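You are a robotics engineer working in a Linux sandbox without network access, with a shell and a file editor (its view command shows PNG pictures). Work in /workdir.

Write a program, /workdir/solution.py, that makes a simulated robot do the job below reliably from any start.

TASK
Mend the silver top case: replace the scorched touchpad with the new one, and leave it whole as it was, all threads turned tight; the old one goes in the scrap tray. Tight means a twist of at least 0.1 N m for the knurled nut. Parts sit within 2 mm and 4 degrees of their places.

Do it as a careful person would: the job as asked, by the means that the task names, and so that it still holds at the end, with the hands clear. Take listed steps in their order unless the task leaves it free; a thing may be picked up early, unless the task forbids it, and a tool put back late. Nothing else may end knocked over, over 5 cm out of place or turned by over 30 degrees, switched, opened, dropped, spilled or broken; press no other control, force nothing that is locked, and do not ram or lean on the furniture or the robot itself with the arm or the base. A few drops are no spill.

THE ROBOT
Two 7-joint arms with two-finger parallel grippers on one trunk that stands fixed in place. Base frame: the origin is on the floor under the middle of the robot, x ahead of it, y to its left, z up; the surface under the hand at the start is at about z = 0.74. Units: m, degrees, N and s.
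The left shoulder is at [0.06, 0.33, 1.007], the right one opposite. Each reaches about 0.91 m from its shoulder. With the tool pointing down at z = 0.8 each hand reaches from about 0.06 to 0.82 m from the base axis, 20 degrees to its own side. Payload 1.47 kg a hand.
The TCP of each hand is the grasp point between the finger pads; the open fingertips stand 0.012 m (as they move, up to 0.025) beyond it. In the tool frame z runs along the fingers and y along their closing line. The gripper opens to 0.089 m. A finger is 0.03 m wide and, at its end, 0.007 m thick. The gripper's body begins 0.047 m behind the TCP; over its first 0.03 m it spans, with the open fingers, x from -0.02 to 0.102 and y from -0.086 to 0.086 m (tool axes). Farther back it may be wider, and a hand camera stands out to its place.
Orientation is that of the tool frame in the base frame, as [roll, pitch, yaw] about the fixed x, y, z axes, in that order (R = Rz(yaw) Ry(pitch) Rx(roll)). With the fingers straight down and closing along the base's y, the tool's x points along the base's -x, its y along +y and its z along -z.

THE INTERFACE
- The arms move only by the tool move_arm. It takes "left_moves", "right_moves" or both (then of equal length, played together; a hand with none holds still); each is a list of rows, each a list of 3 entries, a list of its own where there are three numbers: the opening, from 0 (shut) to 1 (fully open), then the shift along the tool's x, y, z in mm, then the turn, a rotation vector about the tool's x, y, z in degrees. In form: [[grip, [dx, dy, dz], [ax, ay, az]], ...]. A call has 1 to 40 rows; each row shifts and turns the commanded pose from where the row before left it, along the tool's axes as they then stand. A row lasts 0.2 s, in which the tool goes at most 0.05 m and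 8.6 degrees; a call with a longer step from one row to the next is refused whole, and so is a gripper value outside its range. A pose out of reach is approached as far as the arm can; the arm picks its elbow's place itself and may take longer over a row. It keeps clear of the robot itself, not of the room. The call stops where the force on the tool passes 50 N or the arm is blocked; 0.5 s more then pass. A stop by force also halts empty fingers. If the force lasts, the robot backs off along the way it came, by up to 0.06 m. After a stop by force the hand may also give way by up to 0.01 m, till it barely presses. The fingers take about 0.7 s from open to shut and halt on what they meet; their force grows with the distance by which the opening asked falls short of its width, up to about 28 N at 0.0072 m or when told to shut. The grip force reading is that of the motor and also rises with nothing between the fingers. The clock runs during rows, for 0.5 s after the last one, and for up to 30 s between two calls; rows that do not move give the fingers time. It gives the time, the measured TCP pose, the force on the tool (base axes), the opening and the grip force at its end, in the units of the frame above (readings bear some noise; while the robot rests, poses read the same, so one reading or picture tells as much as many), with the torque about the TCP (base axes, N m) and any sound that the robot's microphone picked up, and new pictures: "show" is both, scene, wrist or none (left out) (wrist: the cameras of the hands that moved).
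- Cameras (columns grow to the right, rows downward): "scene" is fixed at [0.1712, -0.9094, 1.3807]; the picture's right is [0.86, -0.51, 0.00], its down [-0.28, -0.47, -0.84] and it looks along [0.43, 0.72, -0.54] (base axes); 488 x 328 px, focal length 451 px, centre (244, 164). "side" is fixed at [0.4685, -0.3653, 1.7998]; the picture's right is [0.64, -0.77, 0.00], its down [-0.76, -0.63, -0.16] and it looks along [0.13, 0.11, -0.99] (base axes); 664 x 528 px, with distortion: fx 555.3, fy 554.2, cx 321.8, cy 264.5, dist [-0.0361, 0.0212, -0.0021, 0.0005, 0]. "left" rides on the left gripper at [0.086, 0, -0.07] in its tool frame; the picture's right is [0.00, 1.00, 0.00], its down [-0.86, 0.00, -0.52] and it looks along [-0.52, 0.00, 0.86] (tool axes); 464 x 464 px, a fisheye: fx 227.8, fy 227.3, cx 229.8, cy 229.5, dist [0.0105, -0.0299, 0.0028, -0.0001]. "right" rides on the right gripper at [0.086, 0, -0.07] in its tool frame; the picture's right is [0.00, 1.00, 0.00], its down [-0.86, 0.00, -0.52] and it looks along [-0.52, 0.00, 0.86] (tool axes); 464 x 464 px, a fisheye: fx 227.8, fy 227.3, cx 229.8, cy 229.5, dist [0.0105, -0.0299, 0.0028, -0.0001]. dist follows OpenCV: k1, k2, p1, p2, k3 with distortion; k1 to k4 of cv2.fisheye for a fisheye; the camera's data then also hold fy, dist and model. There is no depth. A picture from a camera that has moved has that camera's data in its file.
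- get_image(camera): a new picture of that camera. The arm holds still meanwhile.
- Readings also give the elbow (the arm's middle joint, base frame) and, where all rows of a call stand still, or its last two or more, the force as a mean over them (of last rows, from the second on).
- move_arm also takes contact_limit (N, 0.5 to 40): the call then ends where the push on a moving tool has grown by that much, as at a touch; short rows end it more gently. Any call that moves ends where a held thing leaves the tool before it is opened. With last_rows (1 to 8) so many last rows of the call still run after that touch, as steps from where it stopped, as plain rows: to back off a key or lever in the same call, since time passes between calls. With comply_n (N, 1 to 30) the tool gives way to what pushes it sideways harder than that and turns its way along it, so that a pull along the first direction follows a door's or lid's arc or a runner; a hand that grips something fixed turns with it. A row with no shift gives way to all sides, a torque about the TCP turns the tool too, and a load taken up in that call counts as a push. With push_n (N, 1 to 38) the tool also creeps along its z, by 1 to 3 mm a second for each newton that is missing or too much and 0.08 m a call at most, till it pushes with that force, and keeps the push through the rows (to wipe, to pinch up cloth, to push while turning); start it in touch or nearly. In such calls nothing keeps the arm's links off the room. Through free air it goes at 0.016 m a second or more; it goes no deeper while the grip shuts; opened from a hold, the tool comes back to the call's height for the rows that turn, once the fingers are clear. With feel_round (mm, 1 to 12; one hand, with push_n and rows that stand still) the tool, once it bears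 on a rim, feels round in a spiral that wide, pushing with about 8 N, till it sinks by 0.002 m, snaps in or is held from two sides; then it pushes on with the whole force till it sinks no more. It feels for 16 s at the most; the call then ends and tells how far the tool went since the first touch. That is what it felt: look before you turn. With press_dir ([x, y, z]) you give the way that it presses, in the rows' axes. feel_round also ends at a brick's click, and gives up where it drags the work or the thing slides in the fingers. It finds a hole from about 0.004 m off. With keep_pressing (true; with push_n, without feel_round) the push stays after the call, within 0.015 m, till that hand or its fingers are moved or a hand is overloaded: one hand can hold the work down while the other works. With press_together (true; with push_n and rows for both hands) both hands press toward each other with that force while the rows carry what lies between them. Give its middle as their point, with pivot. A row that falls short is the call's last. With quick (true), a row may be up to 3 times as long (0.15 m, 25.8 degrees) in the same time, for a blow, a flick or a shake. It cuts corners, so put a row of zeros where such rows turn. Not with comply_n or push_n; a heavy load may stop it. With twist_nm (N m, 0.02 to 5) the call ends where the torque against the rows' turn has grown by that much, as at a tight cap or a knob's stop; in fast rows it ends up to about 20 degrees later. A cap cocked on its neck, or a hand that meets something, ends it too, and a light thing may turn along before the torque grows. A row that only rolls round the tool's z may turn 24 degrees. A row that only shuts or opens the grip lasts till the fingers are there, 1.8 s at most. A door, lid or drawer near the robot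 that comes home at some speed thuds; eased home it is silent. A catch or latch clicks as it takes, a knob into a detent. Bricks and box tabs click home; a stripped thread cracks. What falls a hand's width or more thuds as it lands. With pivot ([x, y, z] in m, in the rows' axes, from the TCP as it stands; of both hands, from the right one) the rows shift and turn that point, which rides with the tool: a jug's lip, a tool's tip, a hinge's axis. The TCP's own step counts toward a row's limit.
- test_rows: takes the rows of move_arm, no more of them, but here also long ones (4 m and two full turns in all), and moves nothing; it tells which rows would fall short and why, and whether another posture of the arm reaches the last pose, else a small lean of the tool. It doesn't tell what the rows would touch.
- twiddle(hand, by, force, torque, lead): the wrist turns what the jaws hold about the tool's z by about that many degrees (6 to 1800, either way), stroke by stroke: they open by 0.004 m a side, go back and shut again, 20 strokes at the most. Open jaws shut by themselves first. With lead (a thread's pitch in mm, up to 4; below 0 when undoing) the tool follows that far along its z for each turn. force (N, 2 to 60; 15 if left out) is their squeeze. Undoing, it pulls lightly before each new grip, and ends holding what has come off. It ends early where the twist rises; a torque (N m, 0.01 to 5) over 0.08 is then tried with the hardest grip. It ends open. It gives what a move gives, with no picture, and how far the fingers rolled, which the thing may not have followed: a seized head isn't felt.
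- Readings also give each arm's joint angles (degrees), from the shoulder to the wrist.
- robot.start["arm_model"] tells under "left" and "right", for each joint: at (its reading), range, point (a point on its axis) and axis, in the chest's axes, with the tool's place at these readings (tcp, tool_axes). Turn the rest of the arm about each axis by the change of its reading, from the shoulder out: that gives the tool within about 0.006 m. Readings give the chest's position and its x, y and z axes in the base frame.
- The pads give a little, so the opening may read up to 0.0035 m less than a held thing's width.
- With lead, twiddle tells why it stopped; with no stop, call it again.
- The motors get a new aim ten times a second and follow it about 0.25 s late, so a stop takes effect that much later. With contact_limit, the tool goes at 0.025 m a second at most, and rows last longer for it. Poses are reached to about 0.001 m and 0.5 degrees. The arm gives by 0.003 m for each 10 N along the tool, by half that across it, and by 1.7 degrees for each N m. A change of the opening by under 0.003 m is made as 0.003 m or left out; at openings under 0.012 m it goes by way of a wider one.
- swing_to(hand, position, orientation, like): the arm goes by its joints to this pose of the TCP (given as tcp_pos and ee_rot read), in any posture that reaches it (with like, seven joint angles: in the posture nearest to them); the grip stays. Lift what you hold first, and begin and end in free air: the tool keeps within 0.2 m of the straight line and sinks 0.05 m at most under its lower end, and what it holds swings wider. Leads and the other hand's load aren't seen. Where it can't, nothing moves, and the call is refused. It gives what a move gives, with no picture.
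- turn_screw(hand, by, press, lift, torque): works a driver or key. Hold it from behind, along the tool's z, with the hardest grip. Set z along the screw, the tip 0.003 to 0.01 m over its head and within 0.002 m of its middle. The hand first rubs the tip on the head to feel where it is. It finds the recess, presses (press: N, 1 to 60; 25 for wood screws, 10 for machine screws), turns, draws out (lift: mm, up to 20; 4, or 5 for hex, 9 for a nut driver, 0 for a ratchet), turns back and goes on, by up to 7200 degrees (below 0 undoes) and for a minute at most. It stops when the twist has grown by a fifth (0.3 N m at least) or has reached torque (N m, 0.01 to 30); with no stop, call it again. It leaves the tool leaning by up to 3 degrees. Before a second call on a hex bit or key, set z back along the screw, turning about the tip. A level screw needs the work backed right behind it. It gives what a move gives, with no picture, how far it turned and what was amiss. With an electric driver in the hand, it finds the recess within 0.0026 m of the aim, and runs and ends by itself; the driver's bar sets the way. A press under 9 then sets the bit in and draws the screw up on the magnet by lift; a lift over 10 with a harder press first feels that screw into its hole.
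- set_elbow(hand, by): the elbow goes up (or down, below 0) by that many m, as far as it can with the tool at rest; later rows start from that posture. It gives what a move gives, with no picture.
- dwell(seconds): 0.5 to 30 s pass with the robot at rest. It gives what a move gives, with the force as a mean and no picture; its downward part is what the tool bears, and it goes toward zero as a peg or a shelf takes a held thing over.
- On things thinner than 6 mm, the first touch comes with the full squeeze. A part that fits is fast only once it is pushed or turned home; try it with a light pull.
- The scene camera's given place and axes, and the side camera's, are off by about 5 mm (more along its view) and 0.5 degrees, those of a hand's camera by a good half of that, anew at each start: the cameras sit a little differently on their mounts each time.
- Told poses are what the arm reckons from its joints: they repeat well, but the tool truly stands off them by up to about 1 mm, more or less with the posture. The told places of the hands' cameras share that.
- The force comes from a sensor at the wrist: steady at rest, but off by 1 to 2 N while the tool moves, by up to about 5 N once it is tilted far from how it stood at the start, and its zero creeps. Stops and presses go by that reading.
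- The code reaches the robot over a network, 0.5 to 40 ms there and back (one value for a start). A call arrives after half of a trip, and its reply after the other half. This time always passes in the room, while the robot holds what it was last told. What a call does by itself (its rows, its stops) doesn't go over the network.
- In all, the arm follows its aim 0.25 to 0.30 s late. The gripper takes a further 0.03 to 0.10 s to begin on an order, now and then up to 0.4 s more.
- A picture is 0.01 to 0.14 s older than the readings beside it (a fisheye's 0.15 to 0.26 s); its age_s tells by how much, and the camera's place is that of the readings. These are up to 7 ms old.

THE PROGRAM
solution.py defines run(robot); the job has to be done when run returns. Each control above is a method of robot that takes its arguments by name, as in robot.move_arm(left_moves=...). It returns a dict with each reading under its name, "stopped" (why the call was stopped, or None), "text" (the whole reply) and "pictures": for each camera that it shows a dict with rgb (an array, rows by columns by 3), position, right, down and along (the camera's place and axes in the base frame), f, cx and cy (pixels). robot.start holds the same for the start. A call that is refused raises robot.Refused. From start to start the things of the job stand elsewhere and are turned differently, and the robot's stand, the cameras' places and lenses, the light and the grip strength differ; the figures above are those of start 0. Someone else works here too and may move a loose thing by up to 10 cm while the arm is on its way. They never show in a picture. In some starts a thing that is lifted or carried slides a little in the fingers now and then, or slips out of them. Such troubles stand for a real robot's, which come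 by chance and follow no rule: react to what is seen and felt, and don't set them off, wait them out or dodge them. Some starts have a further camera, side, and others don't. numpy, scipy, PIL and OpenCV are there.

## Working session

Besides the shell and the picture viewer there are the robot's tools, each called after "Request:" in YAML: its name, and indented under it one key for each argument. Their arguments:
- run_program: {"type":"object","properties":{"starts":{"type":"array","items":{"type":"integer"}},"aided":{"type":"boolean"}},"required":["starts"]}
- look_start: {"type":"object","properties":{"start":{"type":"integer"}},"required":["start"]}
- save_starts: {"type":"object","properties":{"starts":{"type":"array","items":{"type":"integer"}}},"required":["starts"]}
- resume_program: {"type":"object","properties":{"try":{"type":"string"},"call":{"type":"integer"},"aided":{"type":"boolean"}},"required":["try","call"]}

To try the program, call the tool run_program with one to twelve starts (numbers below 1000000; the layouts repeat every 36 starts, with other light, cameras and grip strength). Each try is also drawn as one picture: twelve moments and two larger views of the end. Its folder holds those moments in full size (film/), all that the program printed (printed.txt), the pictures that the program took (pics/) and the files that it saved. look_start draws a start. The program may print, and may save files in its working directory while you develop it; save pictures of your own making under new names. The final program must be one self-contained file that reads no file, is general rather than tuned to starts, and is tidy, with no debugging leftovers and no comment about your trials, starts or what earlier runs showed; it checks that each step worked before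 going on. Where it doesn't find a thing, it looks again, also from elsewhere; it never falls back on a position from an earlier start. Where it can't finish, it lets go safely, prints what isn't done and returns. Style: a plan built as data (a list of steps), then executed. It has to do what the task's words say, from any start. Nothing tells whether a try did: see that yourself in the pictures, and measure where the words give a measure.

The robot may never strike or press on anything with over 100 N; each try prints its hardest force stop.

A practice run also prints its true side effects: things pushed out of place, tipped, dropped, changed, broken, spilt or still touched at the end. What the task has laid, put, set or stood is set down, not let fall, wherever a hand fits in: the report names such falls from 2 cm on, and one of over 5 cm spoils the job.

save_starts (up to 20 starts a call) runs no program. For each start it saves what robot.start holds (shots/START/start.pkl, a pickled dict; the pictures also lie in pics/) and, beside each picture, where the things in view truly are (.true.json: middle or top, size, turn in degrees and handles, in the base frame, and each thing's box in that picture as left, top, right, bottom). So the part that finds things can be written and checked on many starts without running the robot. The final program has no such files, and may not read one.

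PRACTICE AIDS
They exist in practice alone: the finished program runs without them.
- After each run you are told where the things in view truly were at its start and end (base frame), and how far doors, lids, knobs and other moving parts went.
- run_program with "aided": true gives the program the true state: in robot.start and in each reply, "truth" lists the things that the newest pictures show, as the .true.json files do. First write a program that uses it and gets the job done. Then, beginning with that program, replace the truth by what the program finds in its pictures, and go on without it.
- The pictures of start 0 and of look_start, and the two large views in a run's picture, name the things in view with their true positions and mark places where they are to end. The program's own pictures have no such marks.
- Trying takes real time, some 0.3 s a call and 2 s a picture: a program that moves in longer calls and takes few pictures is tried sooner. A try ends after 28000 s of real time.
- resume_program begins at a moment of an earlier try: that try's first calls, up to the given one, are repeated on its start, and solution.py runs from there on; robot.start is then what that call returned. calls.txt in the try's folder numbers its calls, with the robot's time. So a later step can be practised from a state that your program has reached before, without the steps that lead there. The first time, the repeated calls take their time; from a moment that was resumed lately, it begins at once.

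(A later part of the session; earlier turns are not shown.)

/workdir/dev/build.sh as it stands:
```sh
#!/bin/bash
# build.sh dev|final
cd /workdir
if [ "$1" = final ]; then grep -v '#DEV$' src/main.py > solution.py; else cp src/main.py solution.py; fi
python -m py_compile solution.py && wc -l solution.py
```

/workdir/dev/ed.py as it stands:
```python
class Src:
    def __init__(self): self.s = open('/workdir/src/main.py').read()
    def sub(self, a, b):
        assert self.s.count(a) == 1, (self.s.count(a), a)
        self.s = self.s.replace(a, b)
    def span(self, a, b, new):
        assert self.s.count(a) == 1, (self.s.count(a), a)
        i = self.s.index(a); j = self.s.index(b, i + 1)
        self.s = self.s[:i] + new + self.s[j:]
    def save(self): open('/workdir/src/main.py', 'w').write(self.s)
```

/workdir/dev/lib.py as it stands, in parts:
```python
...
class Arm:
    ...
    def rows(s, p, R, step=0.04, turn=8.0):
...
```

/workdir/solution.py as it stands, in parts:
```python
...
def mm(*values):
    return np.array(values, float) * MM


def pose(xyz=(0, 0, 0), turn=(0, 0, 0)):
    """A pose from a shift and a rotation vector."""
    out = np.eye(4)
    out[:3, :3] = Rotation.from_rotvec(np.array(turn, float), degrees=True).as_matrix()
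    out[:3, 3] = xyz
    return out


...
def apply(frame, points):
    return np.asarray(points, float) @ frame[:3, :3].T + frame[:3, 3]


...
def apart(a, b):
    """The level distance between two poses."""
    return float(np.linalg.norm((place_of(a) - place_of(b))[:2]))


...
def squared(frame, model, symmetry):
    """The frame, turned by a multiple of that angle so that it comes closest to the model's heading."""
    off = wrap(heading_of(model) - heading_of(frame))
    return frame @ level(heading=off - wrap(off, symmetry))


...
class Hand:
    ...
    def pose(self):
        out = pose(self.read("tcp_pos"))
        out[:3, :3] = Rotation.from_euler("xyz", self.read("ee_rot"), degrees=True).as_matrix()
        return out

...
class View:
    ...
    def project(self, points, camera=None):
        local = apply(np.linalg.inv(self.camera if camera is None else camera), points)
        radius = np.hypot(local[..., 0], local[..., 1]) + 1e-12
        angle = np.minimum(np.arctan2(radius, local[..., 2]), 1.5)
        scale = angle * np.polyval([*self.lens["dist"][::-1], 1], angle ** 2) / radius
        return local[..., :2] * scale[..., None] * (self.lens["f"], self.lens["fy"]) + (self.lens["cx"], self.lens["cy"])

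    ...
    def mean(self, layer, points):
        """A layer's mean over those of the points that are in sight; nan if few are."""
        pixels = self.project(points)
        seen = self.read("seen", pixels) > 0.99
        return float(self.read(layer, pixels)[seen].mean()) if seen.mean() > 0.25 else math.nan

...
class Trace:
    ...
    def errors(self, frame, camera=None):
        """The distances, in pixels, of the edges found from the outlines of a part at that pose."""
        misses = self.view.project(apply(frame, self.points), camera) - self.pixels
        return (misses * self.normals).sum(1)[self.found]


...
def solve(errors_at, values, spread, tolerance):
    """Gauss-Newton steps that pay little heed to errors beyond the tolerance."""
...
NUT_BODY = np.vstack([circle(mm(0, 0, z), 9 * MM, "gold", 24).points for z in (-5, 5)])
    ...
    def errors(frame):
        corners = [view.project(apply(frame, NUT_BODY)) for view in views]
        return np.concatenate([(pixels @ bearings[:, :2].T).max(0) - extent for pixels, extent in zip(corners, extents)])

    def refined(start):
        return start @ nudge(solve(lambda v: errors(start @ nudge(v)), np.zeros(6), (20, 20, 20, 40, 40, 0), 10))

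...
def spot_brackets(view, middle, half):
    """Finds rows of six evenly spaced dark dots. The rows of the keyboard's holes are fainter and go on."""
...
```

```bash
cd /workdir; awk 'length>120 {print FILENAME": "FNR": "$0}' solution.py; sed -n '/^class Job/,$p' solution.py | sed -n 55,215p
```

```text
solution.py: 290:         return local[..., :2] * scale[..., None] * (self.lens["f"], self.lens["fy"]) + (self.lens["cx"], self.lens["cy"])
solution.py: 378:     return np.array([middle + (x * half_x, y * half_y, 0) for x in np.linspace(-1, 1, 5) for y in np.linspace(-1, 1, 5)])
solution.py: 432:         values = values - np.linalg.solve(weighted @ slopes + np.diag(stiffness), weighted @ errors + stiffness * values)
solution.py: 492:         return np.concatenate([(pixels @ bearings[:, :2].T).max(0) - extent for pixels, extent in zip(corners, extents)])
solution.py: 497:     best = min((refined(refined(pose(middle, 50 * axis))) for axis in bearings[::2]), key=lambda f: np.abs(errors(f)).mean())
solution.py: 933:             rows = [row for row in spot_brackets(view, apply(self.case, mm(0, 0, 6)), 0.07) if apart(row, self.case) < 0.02]
    def is_seated(self, part):
        return part.is_at(self.case @ part.seat, 3 * MM, 0.6 * part.lip)

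    def is_on_stud(self, nut):
        return nut.is_at(self.case @ nut.seat, 3.5 * MM, nut.lip)

    def is_down(self, nut):
        return nut.is_at(self.case @ nut.seat, 3.5 * MM, 2.2 * MM)

    def is_started(self, nut):
        """The right way up, a nut stops on top of the thread; upside down, it sinks without being turned."""
        return self.is_on_stud(nut) and (nut.run_down or not self.is_down(nut))

    def is_tight(self, nut):
        """Tries a nut that is down with a fresh grip."""
        if not (nut.run_down and self.is_down(nut)):
            return False
        self.pinch(nut)
        tight, nut.resisted = self.hand.meets_twist(PROOF_TORQUE), False
        self.hand.jaws(nut.width + 8 * MM)
        return tight

    def is_in_tray(self, pad):
        self.find_tray()
        corners = apply(between(self.tray, pad.frame), pad.corners)
        return (np.abs(corners[:, :2]) < TRAY_HALF + 3 * MM).all() and corners[:, 2].max() < TRAY_FLOOR + 6 * MM

    def move_aside(self, part):
        if part.lean > 65:
            # A nut that has toppled lies with its top away from its stud.
            return self.tip(part, -np.sign(between(part.frame, self.case @ part.seat)[1, 3]), 0, 50)
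        if part.kind == "nut":
            part.grip = raised(part.grip, SHALLOW)
        else:
            # A bracket that leans on the studs reaches down to the touchpad with one edge.
            part.frame = raised(part.frame, min(self.case[2, 3] + COLLAR_TOP - part.frame[2, 3], 0))
        self.take(part)
        self.park()

    def tip(self, nut, side, first_pitch, last_pitch):
        """Parks a nut a quarter turn over, by pitching the hand. That side of it (+y or -y) comes up."""
        grips = [grip for grip in self.grips_for(nut) if abs(grip[1, 0]) > 0.9]
        nut.grip = raised(max(grips, key=lambda grip: side * grip[1, 0]), SHALLOW) @ pose(turn=(0, first_pitch, 0))
        self.take(nut)
        self.lift_to(OVER_STUDS + CLEARANCE)
        self.in_hand = self.in_hand @ nut.grip @ pose(turn=(0, first_pitch - last_pitch, 0)) @ np.linalg.inv(nut.grip)
        self.park()

    def unscrew(self, nut):
        if not self.is_on_stud(nut):
            return self.move_aside(nut)
        rise = self.case[2, 3] + THREAD_TOP - nut.frame[2, 3]
        in_hand = self.pinch(nut)
        self.strokes(nut, max(math.ceil(rise / STROKE_LEAD), 1), -1)
        for _ in range(4):
            if not self.hand.lift(3 * MM, stride=MM, contact_limit=4):
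                self.held, self.in_hand = nut, in_hand
                return self.park()
            self.strokes(nut, 1, -1)
        raise Trouble(f"the {nut.name} doesn't come off")

    def scrap(self, pad):
        """Carries the pad low, and along a lane that is clear of the studs and nuts, to the tray."""
        self.hover_over(pad)
        self.take(pad)
        along = between(self.case, pad.frame)[1, 3]
        if along < 0.1:
            self.lift_to(OVER_STUDS)
            self.carry(*(self.case @ pose((LANE_X, y, OVER_STUDS)) for y in (along + 0.01, 0.11)))
        self.lift_to(OVER_TRAY)
        above = raised(self.tray, FLOOR_ABOVE_TABLE + OVER_TRAY)
        if apart(above, self.held_frame()) > 0.15:
            self.carry(above @ pose((0, -0.13, 0)))
        self.carry(above)
        self.set_down(self.table + TRAY_FLOOR)

    def fit_pad(self, pad):
        self.measure_case()
        self.hover_over(pad)
        self.take(pad)
        self.lift_to(OVER_STUDS)
        if between(self.case, pad.frame)[1, 3] < -0.15:
            self.carry(self.case @ pose((LANE_X, -0.17, OVER_STUDS)))
        self.carry(self.case @ pose((LANE_X, -0.01, OVER_STUDS)), self.case @ raised(pad.seat, STUD_TOP))
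        self.seat()

    def fit_bracket(self, bracket):
        if not self.is_parked(bracket):
            return self.move_aside(bracket)
        self.measure_case()
        self.hover_over(bracket)
        self.take(bracket)
        self.seat()

    def start_nut(self, nut):
        nut.run_down = False
        if self.is_down(nut):
            return self.tip(nut, np.sign(nut.seat[1, 3]), -20, 55)
        if not self.is_parked(nut):
            return self.move_aside(nut)
        self.take(nut)
        self.seat()

    def tighten(self, nut):
        """Runs the nut down by long strokes, and leaves the last turns to the robot's own feel."""
        jammed, nut.resisted = nut.resisted, False
        if jammed:
            return self.unscrew(nut)
        if not self.is_started(nut):
            return self.start_nut(nut)
        seat = self.case @ nut.seat
        fall = nut.frame[2, 3] - seat[2, 3] - 0.5 * MM
        self.pinch(nut)
        nut.run_down = True
        self.strokes(nut, int(fall / STROKE_LEAD), 1)
        nut.resisted = self.hand.twist_tight(THREAD_PITCH, TIGHT_TORQUE)
        nut.frame = seat

    def withdraw(self):
        self.fly(leaned_into_reach(raised(self.hand.aim, 0.15)))


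@dataclass
class Step:
    """Work on a part that goes on till its goal is seen; or, with no part, work that checks itself."""
    name: str
    work: Callable
    part: str = None
    goal: Callable = None

    def attempt(self, job):
        """Tells whether the step is done."""
        if self.part is None:
            self.work(job)
            return True
        part = job.parts[self.part]
        job.hover_over(part)
        if self.goal(job, part):
            return True
        self.work(job, part)
        return False


PLAN = [
    Step("move the left hand aside", Job.clear_left_hand),
    Step("find the top case", Job.locate_case),
    Step("calibrate the camera", Job.calibrate),
    Step("take off the right nut", Job.unscrew, "right nut", Job.is_parked),
    Step("take off the left nut", Job.unscrew, "left nut", Job.is_parked),
    Step("take off the bracket", Job.move_aside, "bracket", Job.is_parked),
    Step("put the scorched touchpad in the scrap tray", Job.scrap, "scorched touchpad", Job.is_in_tray),
    Step("fit the new touchpad", Job.fit_pad, "new touchpad", Job.is_seated),
    Step("fit the bracket", Job.fit_bracket, "bracket", Job.is_seated),
    Step("start the right nut on its stud", Job.start_nut, "right nut", Job.is_started),
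    Step("start the left nut on its stud", Job.start_nut, "left nut", Job.is_started),
    Step("tighten the right nut", Job.tighten, "right nut", Job.is_tight),
    Step("tighten the left nut", Job.tighten, "left nut", Job.is_tight),
    Step("take the hand away", Job.withdraw),
]
ATTEMPTS = 12
```

```bash
cd /workdir/dev; export PYTHONPATH=$PYTHONPATH:/workdir/dev; cat > /tmp/e.py <<'E'
from ed import Src
S=Src()
S.sub('''        return local[..., :2] * scale[..., None] * (self.lens["f"], self.lens["fy"]) + (self.lens["cx"], self.lens["cy"])
''','''        focal, centre = (self.lens["f"], self.lens["fy"]), (self.lens["cx"], self.lens["cy"])
        return local[..., :2] * scale[..., None] * focal + centre
''')
S.sub('''    return np.array([middle + (x * half_x, y * half_y, 0) for x in np.linspace(-1, 1, 5) for y in np.linspace(-1, 1, 5)])
''','''    ticks = np.linspace(-1, 1, 5)
    return np.array([middle + (x * half_x, y * half_y, 0) for x in ticks for y in ticks])
''')
S.sub('''        values = values - np.linalg.solve(weighted @ slopes + np.diag(stiffness), weighted @ errors + stiffness * values)
''','''        curvature = weighted @ slopes + np.diag(stiffness)
        values = values - np.linalg.solve(curvature, weighted @ errors + stiffness * values)
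''')
S.sub('''        corners = [view.project(apply(frame, NUT_BODY)) for view in views]
        return np.concatenate([(pixels @ bearings[:, :2].T).max(0) - extent for pixels, extent in zip(corners, extents)])
''','''        return np.concatenate([(view.project(apply(frame, NUT_BODY)) @ bearings[:, :2].T).max(0) - extent
                               for view, extent in zip(views, extents)])
''')
S.sub('''    best = min((refined(refined(pose(middle, 50 * axis))) for axis in bearings[::2]), key=lambda f: np.abs(errors(f)).mean())
''','''    fits = [refined(refined(pose(middle, 50 * axis))) for axis in bearings[::2]]
    best = min(fits, key=lambda frame: np.abs(errors(frame)).mean())
''')
S.sub('''            rows = [row for row in spot_brackets(view, apply(self.case, mm(0, 0, 6)), 0.07) if apart(row, self.case) < 0.02]
            sights += [(view, squared(row, self.case, 180)) for row in rows[:1]]
''','''            rows = spot_brackets(view, apply(self.case, mm(0, 0, 6)), 0.07)
            sights += [(view, squared(row, self.case, 180)) for row in rows if apart(row, self.case) < 0.02][:1]
''')
S.save()
E
python /tmp/e.py; ./build.sh final; cd ..; awk 'length>120' solution.py | wc -l; md5sum solution.py; cp solution.py dev/final_v1.py
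```

```text
1154 solution.py
0
7c07e6c27cc3a929744d52764f9da311  solution.py
```

Request:
run_program:
  starts: [200,201,202,203,204,205,206,207,208,209,210,211]

```text
start 200: the program ran to its end; ended at 730 s after 492 calls; force stops 0; side effects: none; picture: runs/032_start200/film.png
truly, at the start (base frame, m): new touchpad middle [0.451, -0.601, 0.746], turned 8.0 degrees; touchpad bracket middle [0.554, -0.3, 0.756], turned -90.0 degrees; knurled nut middle [0.554, -0.23, 0.758], turned -90.0 degrees; knurled nut middle [0.554, -0.37, 0.758], turned -90.0 degrees; scorched touchpad middle [0.57, -0.3, 0.753], turned -90.0 degrees; scrap tray top [0.69, 0.01, 0.744], turned -90.0 degrees; scrap tray middle [0.69, 0.01, 0.752], turned -90.0 degrees; pink foam rest middle [0.565, -0.575, 0.745], turned -90.0 degrees
truly, at the end (base frame, m): new touchpad middle [0.57, -0.3, 0.753], turned -90.0 degrees; touchpad bracket middle [0.555, -0.3, 0.756], turned -90.0 degrees; knurled nut middle [0.554, -0.23, 0.758], turned 111.0 degrees; knurled nut middle [0.554, -0.37, 0.758], turned 39.0 degrees; scorched touchpad middle [0.69, 0.011, 0.75], turned -90.0 degrees; scrap tray top [0.69, 0.01, 0.744], turned -90.0 degrees; silver top case middle [0.64, -0.3, 0.752], turned -90.0 degrees; scrap tray middle [0.69, 0.01, 0.752], turned -90.0 degrees; touchpad leaflet middle [0.888, -0.25, 0.873], turned -87.0 degrees; pink foam rest middle [0.565, -0.575, 0.745], turned -90.0 degrees
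Done: the new touchpad is fitted, both nuts are tight and the scorched touchpad is in the scrap tray.

start 201: the program ran to its end; ended at 772 s after 518 calls; force stops 0; side effects: none; picture: runs/032_start201/film.png
truly, at the start (base frame, m): new touchpad middle [0.629, -0.528, 0.746], turned -163.0 degrees; touchpad bracket middle [0.504, -0.25, 0.756], turned -90.0 degrees; knurled nut middle [0.504, -0.18, 0.758], turned -90.0 degrees; knurled nut middle [0.504, -0.32, 0.758], turned -90.0 degrees; scorched touchpad middle [0.52, -0.25, 0.753], turned -90.0 degrees; scrap tray top [0.64, 0.06, 0.744], turned -90.0 degrees; scrap tray middle [0.64, 0.06, 0.752], turned -90.0 degrees; pink foam rest middle [0.515, -0.525, 0.745], turned -90.0 degrees; silver top case middle [0.59, -0.25, 0.752], turned -90.0 degrees
truly, at the end (base frame, m): new touchpad middle [0.52, -0.25, 0.753], turned -90.0 degrees; touchpad bracket middle [0.504, -0.249, 0.756], turned -91.0 degrees; knurled nut middle [0.504, -0.18, 0.758], turned 109.0 degrees; knurled nut middle [0.504, -0.32, 0.758], turned 141.0 degrees; scorched touchpad middle [0.64, 0.061, 0.75], turned -90.0 degrees; scrap tray top [0.64, 0.06, 0.744], turned -90.0 degrees; silver top case middle [0.59, -0.25, 0.752], turned -90.0 degrees; scrap tray middle [0.64, 0.06, 0.752], turned -90.0 degrees; touchpad leaflet middle [0.84, -0.283, 0.873], turned -92.0 degrees; pink foam rest middle [0.515, -0.525, 0.745], turned -90.0 degrees
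take off the left nut: the part slipped out of the fingers
fit the new touchpad: the part slipped out of the fingers
Done: the new touchpad is fitted, both nuts are tight and the scorched touchpad is in the scrap tray.

start 202: the program ran to its end; ended at 758 s after 486 calls; force stops 0; side effects: none; picture: runs/032_start202/film.png
truly, at the start (base frame, m): new touchpad middle [0.631, -0.694, 0.746], turned 118.0 degrees; touchpad bracket middle [0.504, -0.4, 0.756], turned -90.0 degrees; knurled nut middle [0.504, -0.33, 0.758], turned -90.0 degrees; knurled nut middle [0.504, -0.47, 0.758], turned -90.0 degrees; scorched touchpad middle [0.52, -0.4, 0.753], turned -90.0 degrees; scrap tray top [0.64, -0.09, 0.744], turned -90.0 degrees; scrap tray middle [0.64, -0.09, 0.752], turned -90.0 degrees; pink foam rest middle [0.515, -0.675, 0.745], turned -90.0 degrees; silver top case middle [0.59, -0.4, 0.752], turned -90.0 degrees
truly, at the end (base frame, m): new touchpad middle [0.519, -0.4, 0.753], turned -90.0 degrees; touchpad bracket middle [0.504, -0.4, 0.756], turned -91.0 degrees; knurled nut middle [0.504, -0.33, 0.758], turned 132.0 degrees; knurled nut middle [0.504, -0.47, 0.758], turned 150.0 degrees; scorched touchpad middle [0.637, -0.088, 0.75], turned -89.0 degrees; scrap tray top [0.64, -0.09, 0.744], turned -90.0 degrees; silver top case middle [0.59, -0.4, 0.752], turned -90.0 degrees; scrap tray middle [0.64, -0.09, 0.752], turned -90.0 degrees; pink foam rest middle [0.515, -0.675, 0.745], turned -90.0 degrees; touchpad leaflet middle [0.868, -0.463, 0.873], turned -92.0 degrees
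Done: the new touchpad is fitted, both nuts are tight and the scorched touchpad is in the scrap tray.

start 203: the program ran to its end; ended at 710 s after 471 calls; force stops 0; side effects: none; picture: runs/032_start203/film.png
truly, at the start (base frame, m): new touchpad middle [0.392, -0.57, 0.754], turned 42.0 degrees; touchpad bracket middle [0.504, -0.35, 0.756], turned -90.0 degrees; knurled nut middle [0.504, -0.28, 0.758], turned -90.0 degrees; knurled nut middle [0.504, -0.42, 0.758], turned -90.0 degrees; scorched touchpad middle [0.52, -0.35, 0.753], turned -90.0 degrees; scrap tray top [0.64, -0.04, 0.744], turned -90.0 degrees; pink foam rest middle [0.427, -0.554, 0.745], turned -80.0 degrees; silver top case middle [0.59, -0.35, 0.752], turned -90.0 degrees; scrap tray middle [0.64, -0.04, 0.752], turned -90.0 degrees
truly, at the end (base frame, m): new touchpad middle [0.521, -0.351, 0.753], turned -90.0 degrees; touchpad bracket middle [0.505, -0.35, 0.756], turned -91.0 degrees; knurled nut middle [0.505, -0.28, 0.758], turned 115.0 degrees; knurled nut middle [0.505, -0.42, 0.758], turned 145.0 degrees; scorched touchpad middle [0.641, -0.037, 0.75], turned -89.0 degrees; scrap tray top [0.64, -0.04, 0.744], turned -90.0 degrees; silver top case middle [0.591, -0.35, 0.752], turned -90.0 degrees; scrap tray middle [0.64, -0.04, 0.752], turned -90.0 degrees; pink foam rest middle [0.427, -0.554, 0.745], turned -80.0 degrees; touchpad leaflet middle [0.843, -0.434, 0.873], turned -94.0 degrees
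Done: the new touchpad is fitted, both nuts are tight and the scorched touchpad is in the scrap tray.

start 204: the program ran to its end; ended at 730 s after 528 calls; force stops 0; side effects: none; picture: runs/032_start204/film.png
truly, at the start (base frame, m): new touchpad middle [0.5, -0.623, 0.752], turned 136.0 degrees; touchpad bracket middle [0.504, -0.3, 0.756], turned -90.0 degrees; knurled nut middle [0.504, -0.23, 0.758], turned -90.0 degrees; knurled nut middle [0.504, -0.37, 0.758], turned -90.0 degrees; scorched touchpad middle [0.52, -0.3, 0.753], turned -90.0 degrees; scrap tray top [0.64, 0.01, 0.744], turned -90.0 degrees; scrap tray middle [0.64, 0.01, 0.752], turned -90.0 degrees; pink foam rest middle [0.559, -0.605, 0.745], turned -88.0 degrees; silver top case middle [0.59, -0.3, 0.752], turned -90.0 degrees
truly, at the end (base frame, m): new touchpad middle [0.52, -0.3, 0.753], turned -90.0 degrees; touchpad bracket middle [0.504, -0.3, 0.756], turned -90.0 degrees; knurled nut middle [0.504, -0.23, 0.758], turned 166.0 degrees; knurled nut middle [0.504, -0.37, 0.758], turned 138.0 degrees; scorched touchpad middle [0.64, 0.01, 0.75], turned -90.0 degrees; scrap tray top [0.64, 0.01, 0.744], turned -90.0 degrees; silver top case middle [0.59, -0.3, 0.752], turned -90.0 degrees; scrap tray middle [0.64, 0.01, 0.752], turned -90.0 degrees; touchpad leaflet middle [0.862, -0.366, 0.873], turned -90.0 degrees; pink foam rest middle [0.559, -0.605, 0.745], turned -88.0 degrees
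take off the bracket: the part slipped out of the fingers
fit the new touchpad: the new touchpad isn't where it just was
fit the new touchpad: the part slipped out of the fingers
Done: the new touchpad is fitted, both nuts are tight and the scorched touchpad is in the scrap tray.

start 205: the program ran to its end; ended at 746 s after 477 calls; force stops 0; side effects: none; picture: runs/032_start205/film.png
truly, at the start (base frame, m): new touchpad middle [0.636, -0.662, 0.746], turned 54.0 degrees; touchpad bracket middle [0.504, -0.35, 0.756], turned -90.0 degrees; knurled nut middle [0.504, -0.28, 0.758], turned -90.0 degrees; knurled nut middle [0.504, -0.42, 0.758], turned -90.0 degrees; scorched touchpad middle [0.52, -0.35, 0.753], turned -90.0 degrees; scrap tray top [0.64, -0.04, 0.744], turned -90.0 degrees; scrap tray middle [0.64, -0.04, 0.752], turned -90.0 degrees; pink foam rest middle [0.515, -0.625, 0.745], turned -90.0 degrees; silver top case middle [0.59, -0.35, 0.752], turned -90.0 degrees
truly, at the end (base frame, m): new touchpad middle [0.521, -0.351, 0.753], turned -90.0 degrees; touchpad bracket middle [0.505, -0.35, 0.756], turned -91.0 degrees; knurled nut middle [0.505, -0.28, 0.758], turned 64.0 degrees; knurled nut middle [0.505, -0.42, 0.758], turned 140.0 degrees; scorched touchpad middle [0.639, -0.038, 0.75], turned -90.0 degrees; scrap tray top [0.64, -0.04, 0.744], turned -90.0 degrees; silver top case middle [0.591, -0.35, 0.752], turned -90.0 degrees; scrap tray middle [0.64, -0.04, 0.752], turned -90.0 degrees; touchpad leaflet middle [0.86, -0.243, 0.873], turned -93.0 degrees; pink foam rest middle [0.515, -0.625, 0.745], turned -90.0 degrees
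Done: the new touchpad is fitted, both nuts are tight and the scorched touchpad is in the scrap tray.

start 206: the program ran to its end; ended at 697 s after 479 calls; force stops 0; side effects: none; picture: runs/032_start206/film.png
truly, at the start (base frame, m): new touchpad middle [0.427, -0.629, 0.751], turned -137.0 degrees; touchpad bracket middle [0.554, -0.3, 0.756], turned -90.0 degrees; knurled nut middle [0.554, -0.23, 0.758], turned -90.0 degrees; knurled nut middle [0.554, -0.37, 0.758], turned -90.0 degrees; scorched touchpad middle [0.57, -0.3, 0.753], turned -90.0 degrees; scrap tray top [0.69, 0.01, 0.744], turned -90.0 degrees; pink foam rest middle [0.513, -0.595, 0.745], turned -117.0 degrees; scrap tray middle [0.69, 0.01, 0.752], turned -90.0 degrees; silver top case middle [0.64, -0.3, 0.752], turned -90.0 degrees
truly, at the end (base frame, m): new touchpad middle [0.571, -0.299, 0.753], turned -90.0 degrees; touchpad bracket middle [0.555, -0.299, 0.756], turned -90.0 degrees; knurled nut middle [0.555, -0.229, 0.758], turned 112.0 degrees; knurled nut middle [0.555, -0.369, 0.758], turned 88.0 degrees; scorched touchpad middle [0.689, 0.011, 0.75], turned -89.0 degrees; scrap tray top [0.69, 0.01, 0.744], turned -90.0 degrees; silver top case middle [0.641, -0.299, 0.752], turned -90.0 degrees; scrap tray middle [0.69, 0.01, 0.752], turned -90.0 degrees; touchpad leaflet middle [0.914, -0.317, 0.873], turned -91.0 degrees; pink foam rest middle [0.513, -0.595, 0.745], turned -117.0 degrees
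Done: the new touchpad is fitted, both nuts are tight and the scorched touchpad is in the scrap tray.

start 207: the program ran to its end; ended at 717 s after 504 calls; force stops 0; side effects: none; picture: runs/032_start207/film.png
truly, at the start (base frame, m): new touchpad middle [0.6, -0.618, 0.756], turned -146.0 degrees; touchpad bracket middle [0.504, -0.35, 0.756], turned -90.0 degrees; knurled nut middle [0.504, -0.28, 0.758], turned -90.0 degrees; knurled nut middle [0.504, -0.42, 0.758], turned -90.0 degrees; scorched touchpad middle [0.52, -0.35, 0.753], turned -90.0 degrees; scrap tray top [0.64, -0.04, 0.744], turned -90.0 degrees; scrap tray middle [0.64, -0.04, 0.752], turned -90.0 degrees; pink foam rest middle [0.579, -0.634, 0.745], turned -96.0 degrees; silver top case middle [0.59, -0.35, 0.752], turned -90.0 degrees
truly, at the end (base frame, m): new touchpad middle [0.52, -0.35, 0.753], turned -90.0 degrees; touchpad bracket middle [0.504, -0.349, 0.756], turned -91.0 degrees; knurled nut middle [0.504, -0.28, 0.758], turned 130.0 degrees; knurled nut middle [0.504, -0.42, 0.758], turned 148.0 degrees; scorched touchpad middle [0.639, -0.038, 0.75], turned -89.0 degrees; scrap tray top [0.64, -0.04, 0.744], turned -90.0 degrees; silver top case middle [0.59, -0.35, 0.752], turned -90.0 degrees; scrap tray middle [0.64, -0.04, 0.752], turned -90.0 degrees; touchpad leaflet middle [0.859, -0.438, 0.873], turned -90.0 degrees; pink foam rest middle [0.579, -0.634, 0.745], turned -96.0 degrees
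fit the bracket: the part slipped out of the fingers
Done: the new touchpad is fitted, both nuts are tight and the scorched touchpad is in the scrap tray.

start 208: the program ran to its end; ended at 864 s after 627 calls; force stops 0; side effects: none; picture: runs/032_start208/film.png
truly, at the start (base frame, m): new touchpad middle [0.635, -0.502, 0.746], turned 160.0 degrees; touchpad bracket middle [0.504, -0.25, 0.756], turned -90.0 degrees; knurled nut middle [0.504, -0.18, 0.758], turned -90.0 degrees; knurled nut middle [0.504, -0.32, 0.758], turned -90.0 degrees; scorched touchpad middle [0.52, -0.25, 0.753], turned -90.0 degrees; scrap tray top [0.64, 0.06, 0.744], turned -90.0 degrees; pink foam rest middle [0.515, -0.525, 0.745], turned -90.0 degrees; scrap tray middle [0.64, 0.06, 0.752], turned -90.0 degrees; silver top case middle [0.59, -0.25, 0.752], turned -90.0 degrees
truly, at the end (base frame, m): new touchpad middle [0.521, -0.249, 0.753], turned -90.0 degrees; touchpad bracket middle [0.505, -0.249, 0.756], turned -91.0 degrees; knurled nut middle [0.505, -0.18, 0.758], turned 110.0 degrees; knurled nut middle [0.505, -0.32, 0.758], turned 134.0 degrees; scorched touchpad middle [0.64, 0.059, 0.75], turned -90.0 degrees; scrap tray top [0.64, 0.06, 0.744], turned -90.0 degrees; silver top case middle [0.591, -0.25, 0.752], turned -90.0 degrees; scrap tray middle [0.64, 0.06, 0.752], turned -90.0 degrees; touchpad leaflet middle [0.855, -0.306, 0.873], turned -94.0 degrees; pink foam rest middle [0.515, -0.525, 0.745], turned -90.0 degrees
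put the scorched touchpad in the scrap tray: the part slipped out of the fingers
put the scorched touchpad in the scrap tray: the part slipped out of the fingers
put the scorched touchpad in the scrap tray: the part slipped out of the fingers
fit the new touchpad: the part slipped out of the fingers
fit the bracket: the part slipped out of the fingers
start the left nut on its stud: the left nut doesn't sit right in the fingers
Done: the new touchpad is fitted, both nuts are tight and the scorched touchpad is in the scrap tray.

start 209: the program ran to its end; ended at 704 s after 492 calls; force stops 0; side effects: none; picture: runs/032_start209/film.png
truly, at the start (base frame, m): new touchpad middle [0.479, -0.571, 0.752], turned -121.0 degrees; touchpad bracket middle [0.554, -0.3, 0.756], turned -90.0 degrees; knurled nut middle [0.554, -0.23, 0.758], turned -90.0 degrees; knurled nut middle [0.554, -0.37, 0.758], turned -90.0 degrees; scorched touchpad middle [0.57, -0.3, 0.753], turned -90.0 degrees; scrap tray top [0.69, 0.01, 0.744], turned -90.0 degrees; pink foam rest middle [0.48, -0.498, 0.745], turned -87.0 degrees; scrap tray middle [0.69, 0.01, 0.752], turned -90.0 degrees; silver top case middle [0.64, -0.3, 0.752], turned -90.0 degrees
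truly, at the end (base frame, m): new touchpad middle [0.569, -0.3, 0.753], turned -90.0 degrees; touchpad bracket middle [0.553, -0.3, 0.756], turned -90.0 degrees; knurled nut middle [0.553, -0.23, 0.758], turned 114.0 degrees; knurled nut middle [0.553, -0.37, 0.758], turned 90.0 degrees; scorched touchpad middle [0.69, 0.012, 0.75], turned -90.0 degrees; scrap tray top [0.69, 0.01, 0.744], turned -90.0 degrees; silver top case middle [0.639, -0.3, 0.752], turned -90.0 degrees; pink foam rest middle [0.479, -0.497, 0.745], turned -86.0 degrees; scrap tray middle [0.69, 0.01, 0.752], turned -90.0 degrees; touchpad leaflet middle [0.892, -0.269, 0.873], turned -91.0 degrees
Done: the new touchpad is fitted, both nuts are tight and the scorched touchpad is in the scrap tray.

start 210: the program ran to its end; ended at 698 s after 476 calls; force stops 0; side effects: none; picture: runs/032_start210/film.png
truly, at the start (base frame, m): new touchpad middle [0.389, -0.616, 0.746], turned -15.0 degrees; touchpad bracket middle [0.504, -0.4, 0.756], turned -90.0 degrees; knurled nut middle [0.504, -0.33, 0.758], turned -90.0 degrees; knurled nut middle [0.504, -0.47, 0.758], turned -90.0 degrees; scorched touchpad middle [0.52, -0.4, 0.753], turned -90.0 degrees; scrap tray top [0.64, -0.09, 0.744], turned -90.0 degrees; scrap tray middle [0.64, -0.09, 0.752], turned -90.0 degrees; silver top case middle [0.59, -0.4, 0.752], turned -90.0 degrees; pink foam rest middle [0.515, -0.675, 0.745], turned -90.0 degrees
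truly, at the end (base frame, m): new touchpad middle [0.521, -0.4, 0.753], turned -90.0 degrees; touchpad bracket middle [0.505, -0.399, 0.756], turned -91.0 degrees; knurled nut middle [0.505, -0.33, 0.758], turned 136.0 degrees; knurled nut middle [0.505, -0.47, 0.758], turned 157.0 degrees; scorched touchpad middle [0.639, -0.087, 0.75], turned -89.0 degrees; scrap tray top [0.64, -0.09, 0.744], turned -90.0 degrees; silver top case middle [0.591, -0.4, 0.752], turned -90.0 degrees; scrap tray middle [0.64, -0.09, 0.752], turned -90.0 degrees; touchpad leaflet middle [0.849, -0.358, 0.873], turned -97.0 degrees; pink foam rest middle [0.515, -0.675, 0.745], turned -90.0 degrees
Done: the new touchpad is fitted, both nuts are tight and the scorched touchpad is in the scrap tray.

start 211: the program ran to its end; ended at 784 s after 534 calls; force stops 0; side effects: none; picture: runs/032_start211/film.png
truly, at the start (base frame, m): new touchpad middle [0.509, -0.568, 0.754], turned 157.0 degrees; touchpad bracket middle [0.554, -0.3, 0.756], turned -90.0 degrees; knurled nut middle [0.554, -0.23, 0.758], turned -90.0 degrees; knurled nut middle [0.554, -0.37, 0.758], turned -90.0 degrees; scorched touchpad middle [0.57, -0.3, 0.753], turned -90.0 degrees; scrap tray top [0.69, 0.01, 0.744], turned -90.0 degrees; scrap tray middle [0.69, 0.01, 0.752], turned -90.0 degrees; pink foam rest middle [0.527, -0.617, 0.745], turned -103.0 degrees; silver top case middle [0.64, -0.3, 0.752], turned -90.0 degrees
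truly, at the end (base frame, m): new touchpad middle [0.57, -0.301, 0.753], turned -90.0 degrees; touchpad bracket middle [0.554, -0.3, 0.756], turned -91.0 degrees; knurled nut middle [0.554, -0.23, 0.758], turned 114.0 degrees; knurled nut middle [0.554, -0.37, 0.758], turned 89.0 degrees; scorched touchpad middle [0.69, 0.012, 0.75], turned -90.0 degrees; scrap tray top [0.69, 0.01, 0.744], turned -90.0 degrees; silver top case middle [0.64, -0.3, 0.752], turned -90.0 degrees; scrap tray middle [0.69, 0.01, 0.752], turned -90.0 degrees; touchpad leaflet middle [0.893, -0.351, 0.873], turned -85.0 degrees; pink foam rest middle [0.528, -0.617, 0.745], turned -103.0 degrees
put the scorched touchpad in the scrap tray: the part slipped out of the fingers
fit the new touchpad: the part slipped out of the fingers
Done: the new touchpad is fitted, both nuts are tight and the scorched touchpad is in the scrap tray.
```

```bash
cd /workdir && md5sum solution.py dev/final_v1.py && wc -l solution.py && python3 -m py_compile solution.py && ls runs | tail -15 && ls runs/032_start208 && for d in runs/032_*; do echo "== $d"; tail -n 3 $d/printed.txt; done
```

```text
7c07e6c27cc3a929744d52764f9da311  solution.py
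7c07e6c27cc3a929744d52764f9da311  dev/final_v1.py
1154 solution.py
031_start134
031_start135
031_start136
032_start200
032_start201
032_start202
032_start203
032_start204
032_start205
032_start206
032_start207
032_start208
032_start209
032_start210
032_start211
calls.txt
film
film.png
pics
printed.txt
solution.py
== runs/032_start200
Done: the new touchpad is fitted, both nuts are tight and the scorched touchpad is in the scrap tray.
== runs/032_start201
take off the left nut: the part slipped out of the fingers
fit the new touchpad: the part slipped out of the fingers
Done: the new touchpad is fitted, both nuts are tight and the scorched touchpad is in the scrap tray.
== runs/032_start202
Done: the new touchpad is fitted, both nuts are tight and the scorched touchpad is in the scrap tray.
== runs/032_start203
Done: the new touchpad is fitted, both nuts are tight and the scorched touchpad is in the scrap tray.
== runs/032_start204
fit the new touchpad: the new touchpad isn't where it just was
fit the new touchpad: the part slipped out of the fingers
Done: the new touchpad is fitted, both nuts are tight and the scorched touchpad is in the scrap tray.
== runs/032_start205
Done: the new touchpad is fitted, both nuts are tight and the scorched touchpad is in the scrap tray.
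== runs/032_start206
Done: the new touchpad is fitted, both nuts are tight and the scorched touchpad is in the scrap tray.
== runs/032_start207
fit the bracket: the part slipped out of the fingers
Done: the new touchpad is fitted, both nuts are tight and the scorched touchpad is in the scrap tray.
== runs/032_start208
fit the bracket: the part slipped out of the fingers
start the left nut on its stud: the left nut doesn't sit right in the fingers
Done: the new touchpad is fitted, both nuts are tight and the scorched touchpad is in the scrap tray.
== runs/032_start209
Done: the new touchpad is fitted, both nuts are tight and the scorched touchpad is in the scrap tray.
== runs/032_start210
Done: the new touchpad is fitted, both nuts are tight and the scorched touchpad is in the scrap tray.
== runs/032_start211
put the scorched touchpad in the scrap tray: the part slipped out of the fingers
fit the new touchpad: the part slipped out of the fingers
Done: the new touchpad is fitted, both nuts are tight and the scorched touchpad is in the scrap tray.
```

View /workdir/runs/032_start208/film.png

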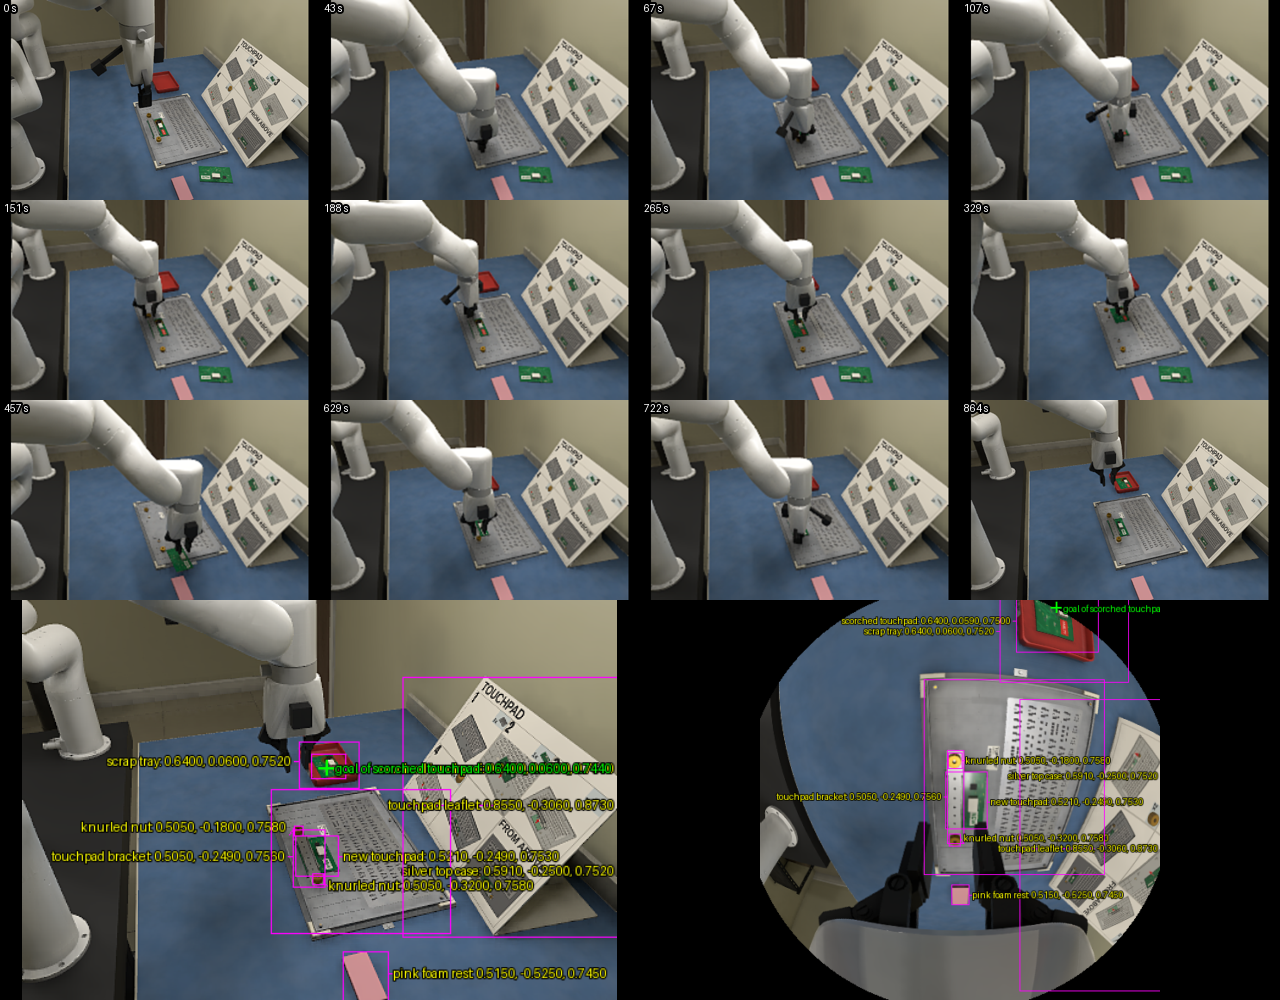

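```bash
cd /workdir && for d in runs/032_*; do echo "$d slips=$(grep -c 'slipped' $d/printed.txt) done=$(grep -c '^Done' $d/printed.txt) same=$(cmp -s $d/solution.py solution.py && echo yes || echo no)"; done; echo; cat runs/032_start208/printed.txt; echo; cat runs/032_start204/printed.txt; echo; for d in runs/031_*; do echo "$d: $(tail -n 1 $d/printed.txt | cut -c1-140)"; done
```

```text
runs/032_start200 slips=0 done=1 same=yes
runs/032_start201 slips=2 done=1 same=yes
runs/032_start202 slips=0 done=1 same=yes
runs/032_start203 slips=0 done=1 same=yes
runs/032_start204 slips=2 done=1 same=yes
runs/032_start205 slips=0 done=1 same=yes
runs/032_start206 slips=0 done=1 same=yes
runs/032_start207 slips=1 done=1 same=yes
runs/032_start208 slips=5 done=1 same=yes
runs/032_start209 slips=0 done=1 same=yes
runs/032_start210 slips=0 done=1 same=yes
runs/032_start211 slips=2 done=1 same=yes

put the scorched touchpad in the scrap tray: the part slipped out of the fingers
put the scorched touchpad in the scrap tray: the part slipped out of the fingers
put the scorched touchpad in the scrap tray: the part slipped out of the fingers
fit the new touchpad: the part slipped out of the fingers
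fit the bracket: the part slipped out of the fingers
start the left nut on its stud: the left nut doesn't sit right in the fingers
Done: the new touchpad is fitted, both nuts are tight and the scorched touchpad is in the scrap tray.

take off the bracket: the part slipped out of the fingers
fit the new touchpad: the new touchpad isn't where it just was
fit the new touchpad: the part slipped out of the fingers
Done: the new touchpad is fitted, both nuts are tight and the scorched touchpad is in the scrap tray.

runs/031_start127: ALL DONE
runs/031_start128: ALL DONE
runs/031_start129: ALL DONE
runs/031_start130: ALL DONE
runs/031_start131: FAILED take off the bracket
runs/031_start132: ALL DONE
runs/031_start133: ALL DONE
runs/031_start134: FAILED take off the bracket
runs/031_start135: FAILED take off the bracket
runs/031_start136: ALL DONE
```

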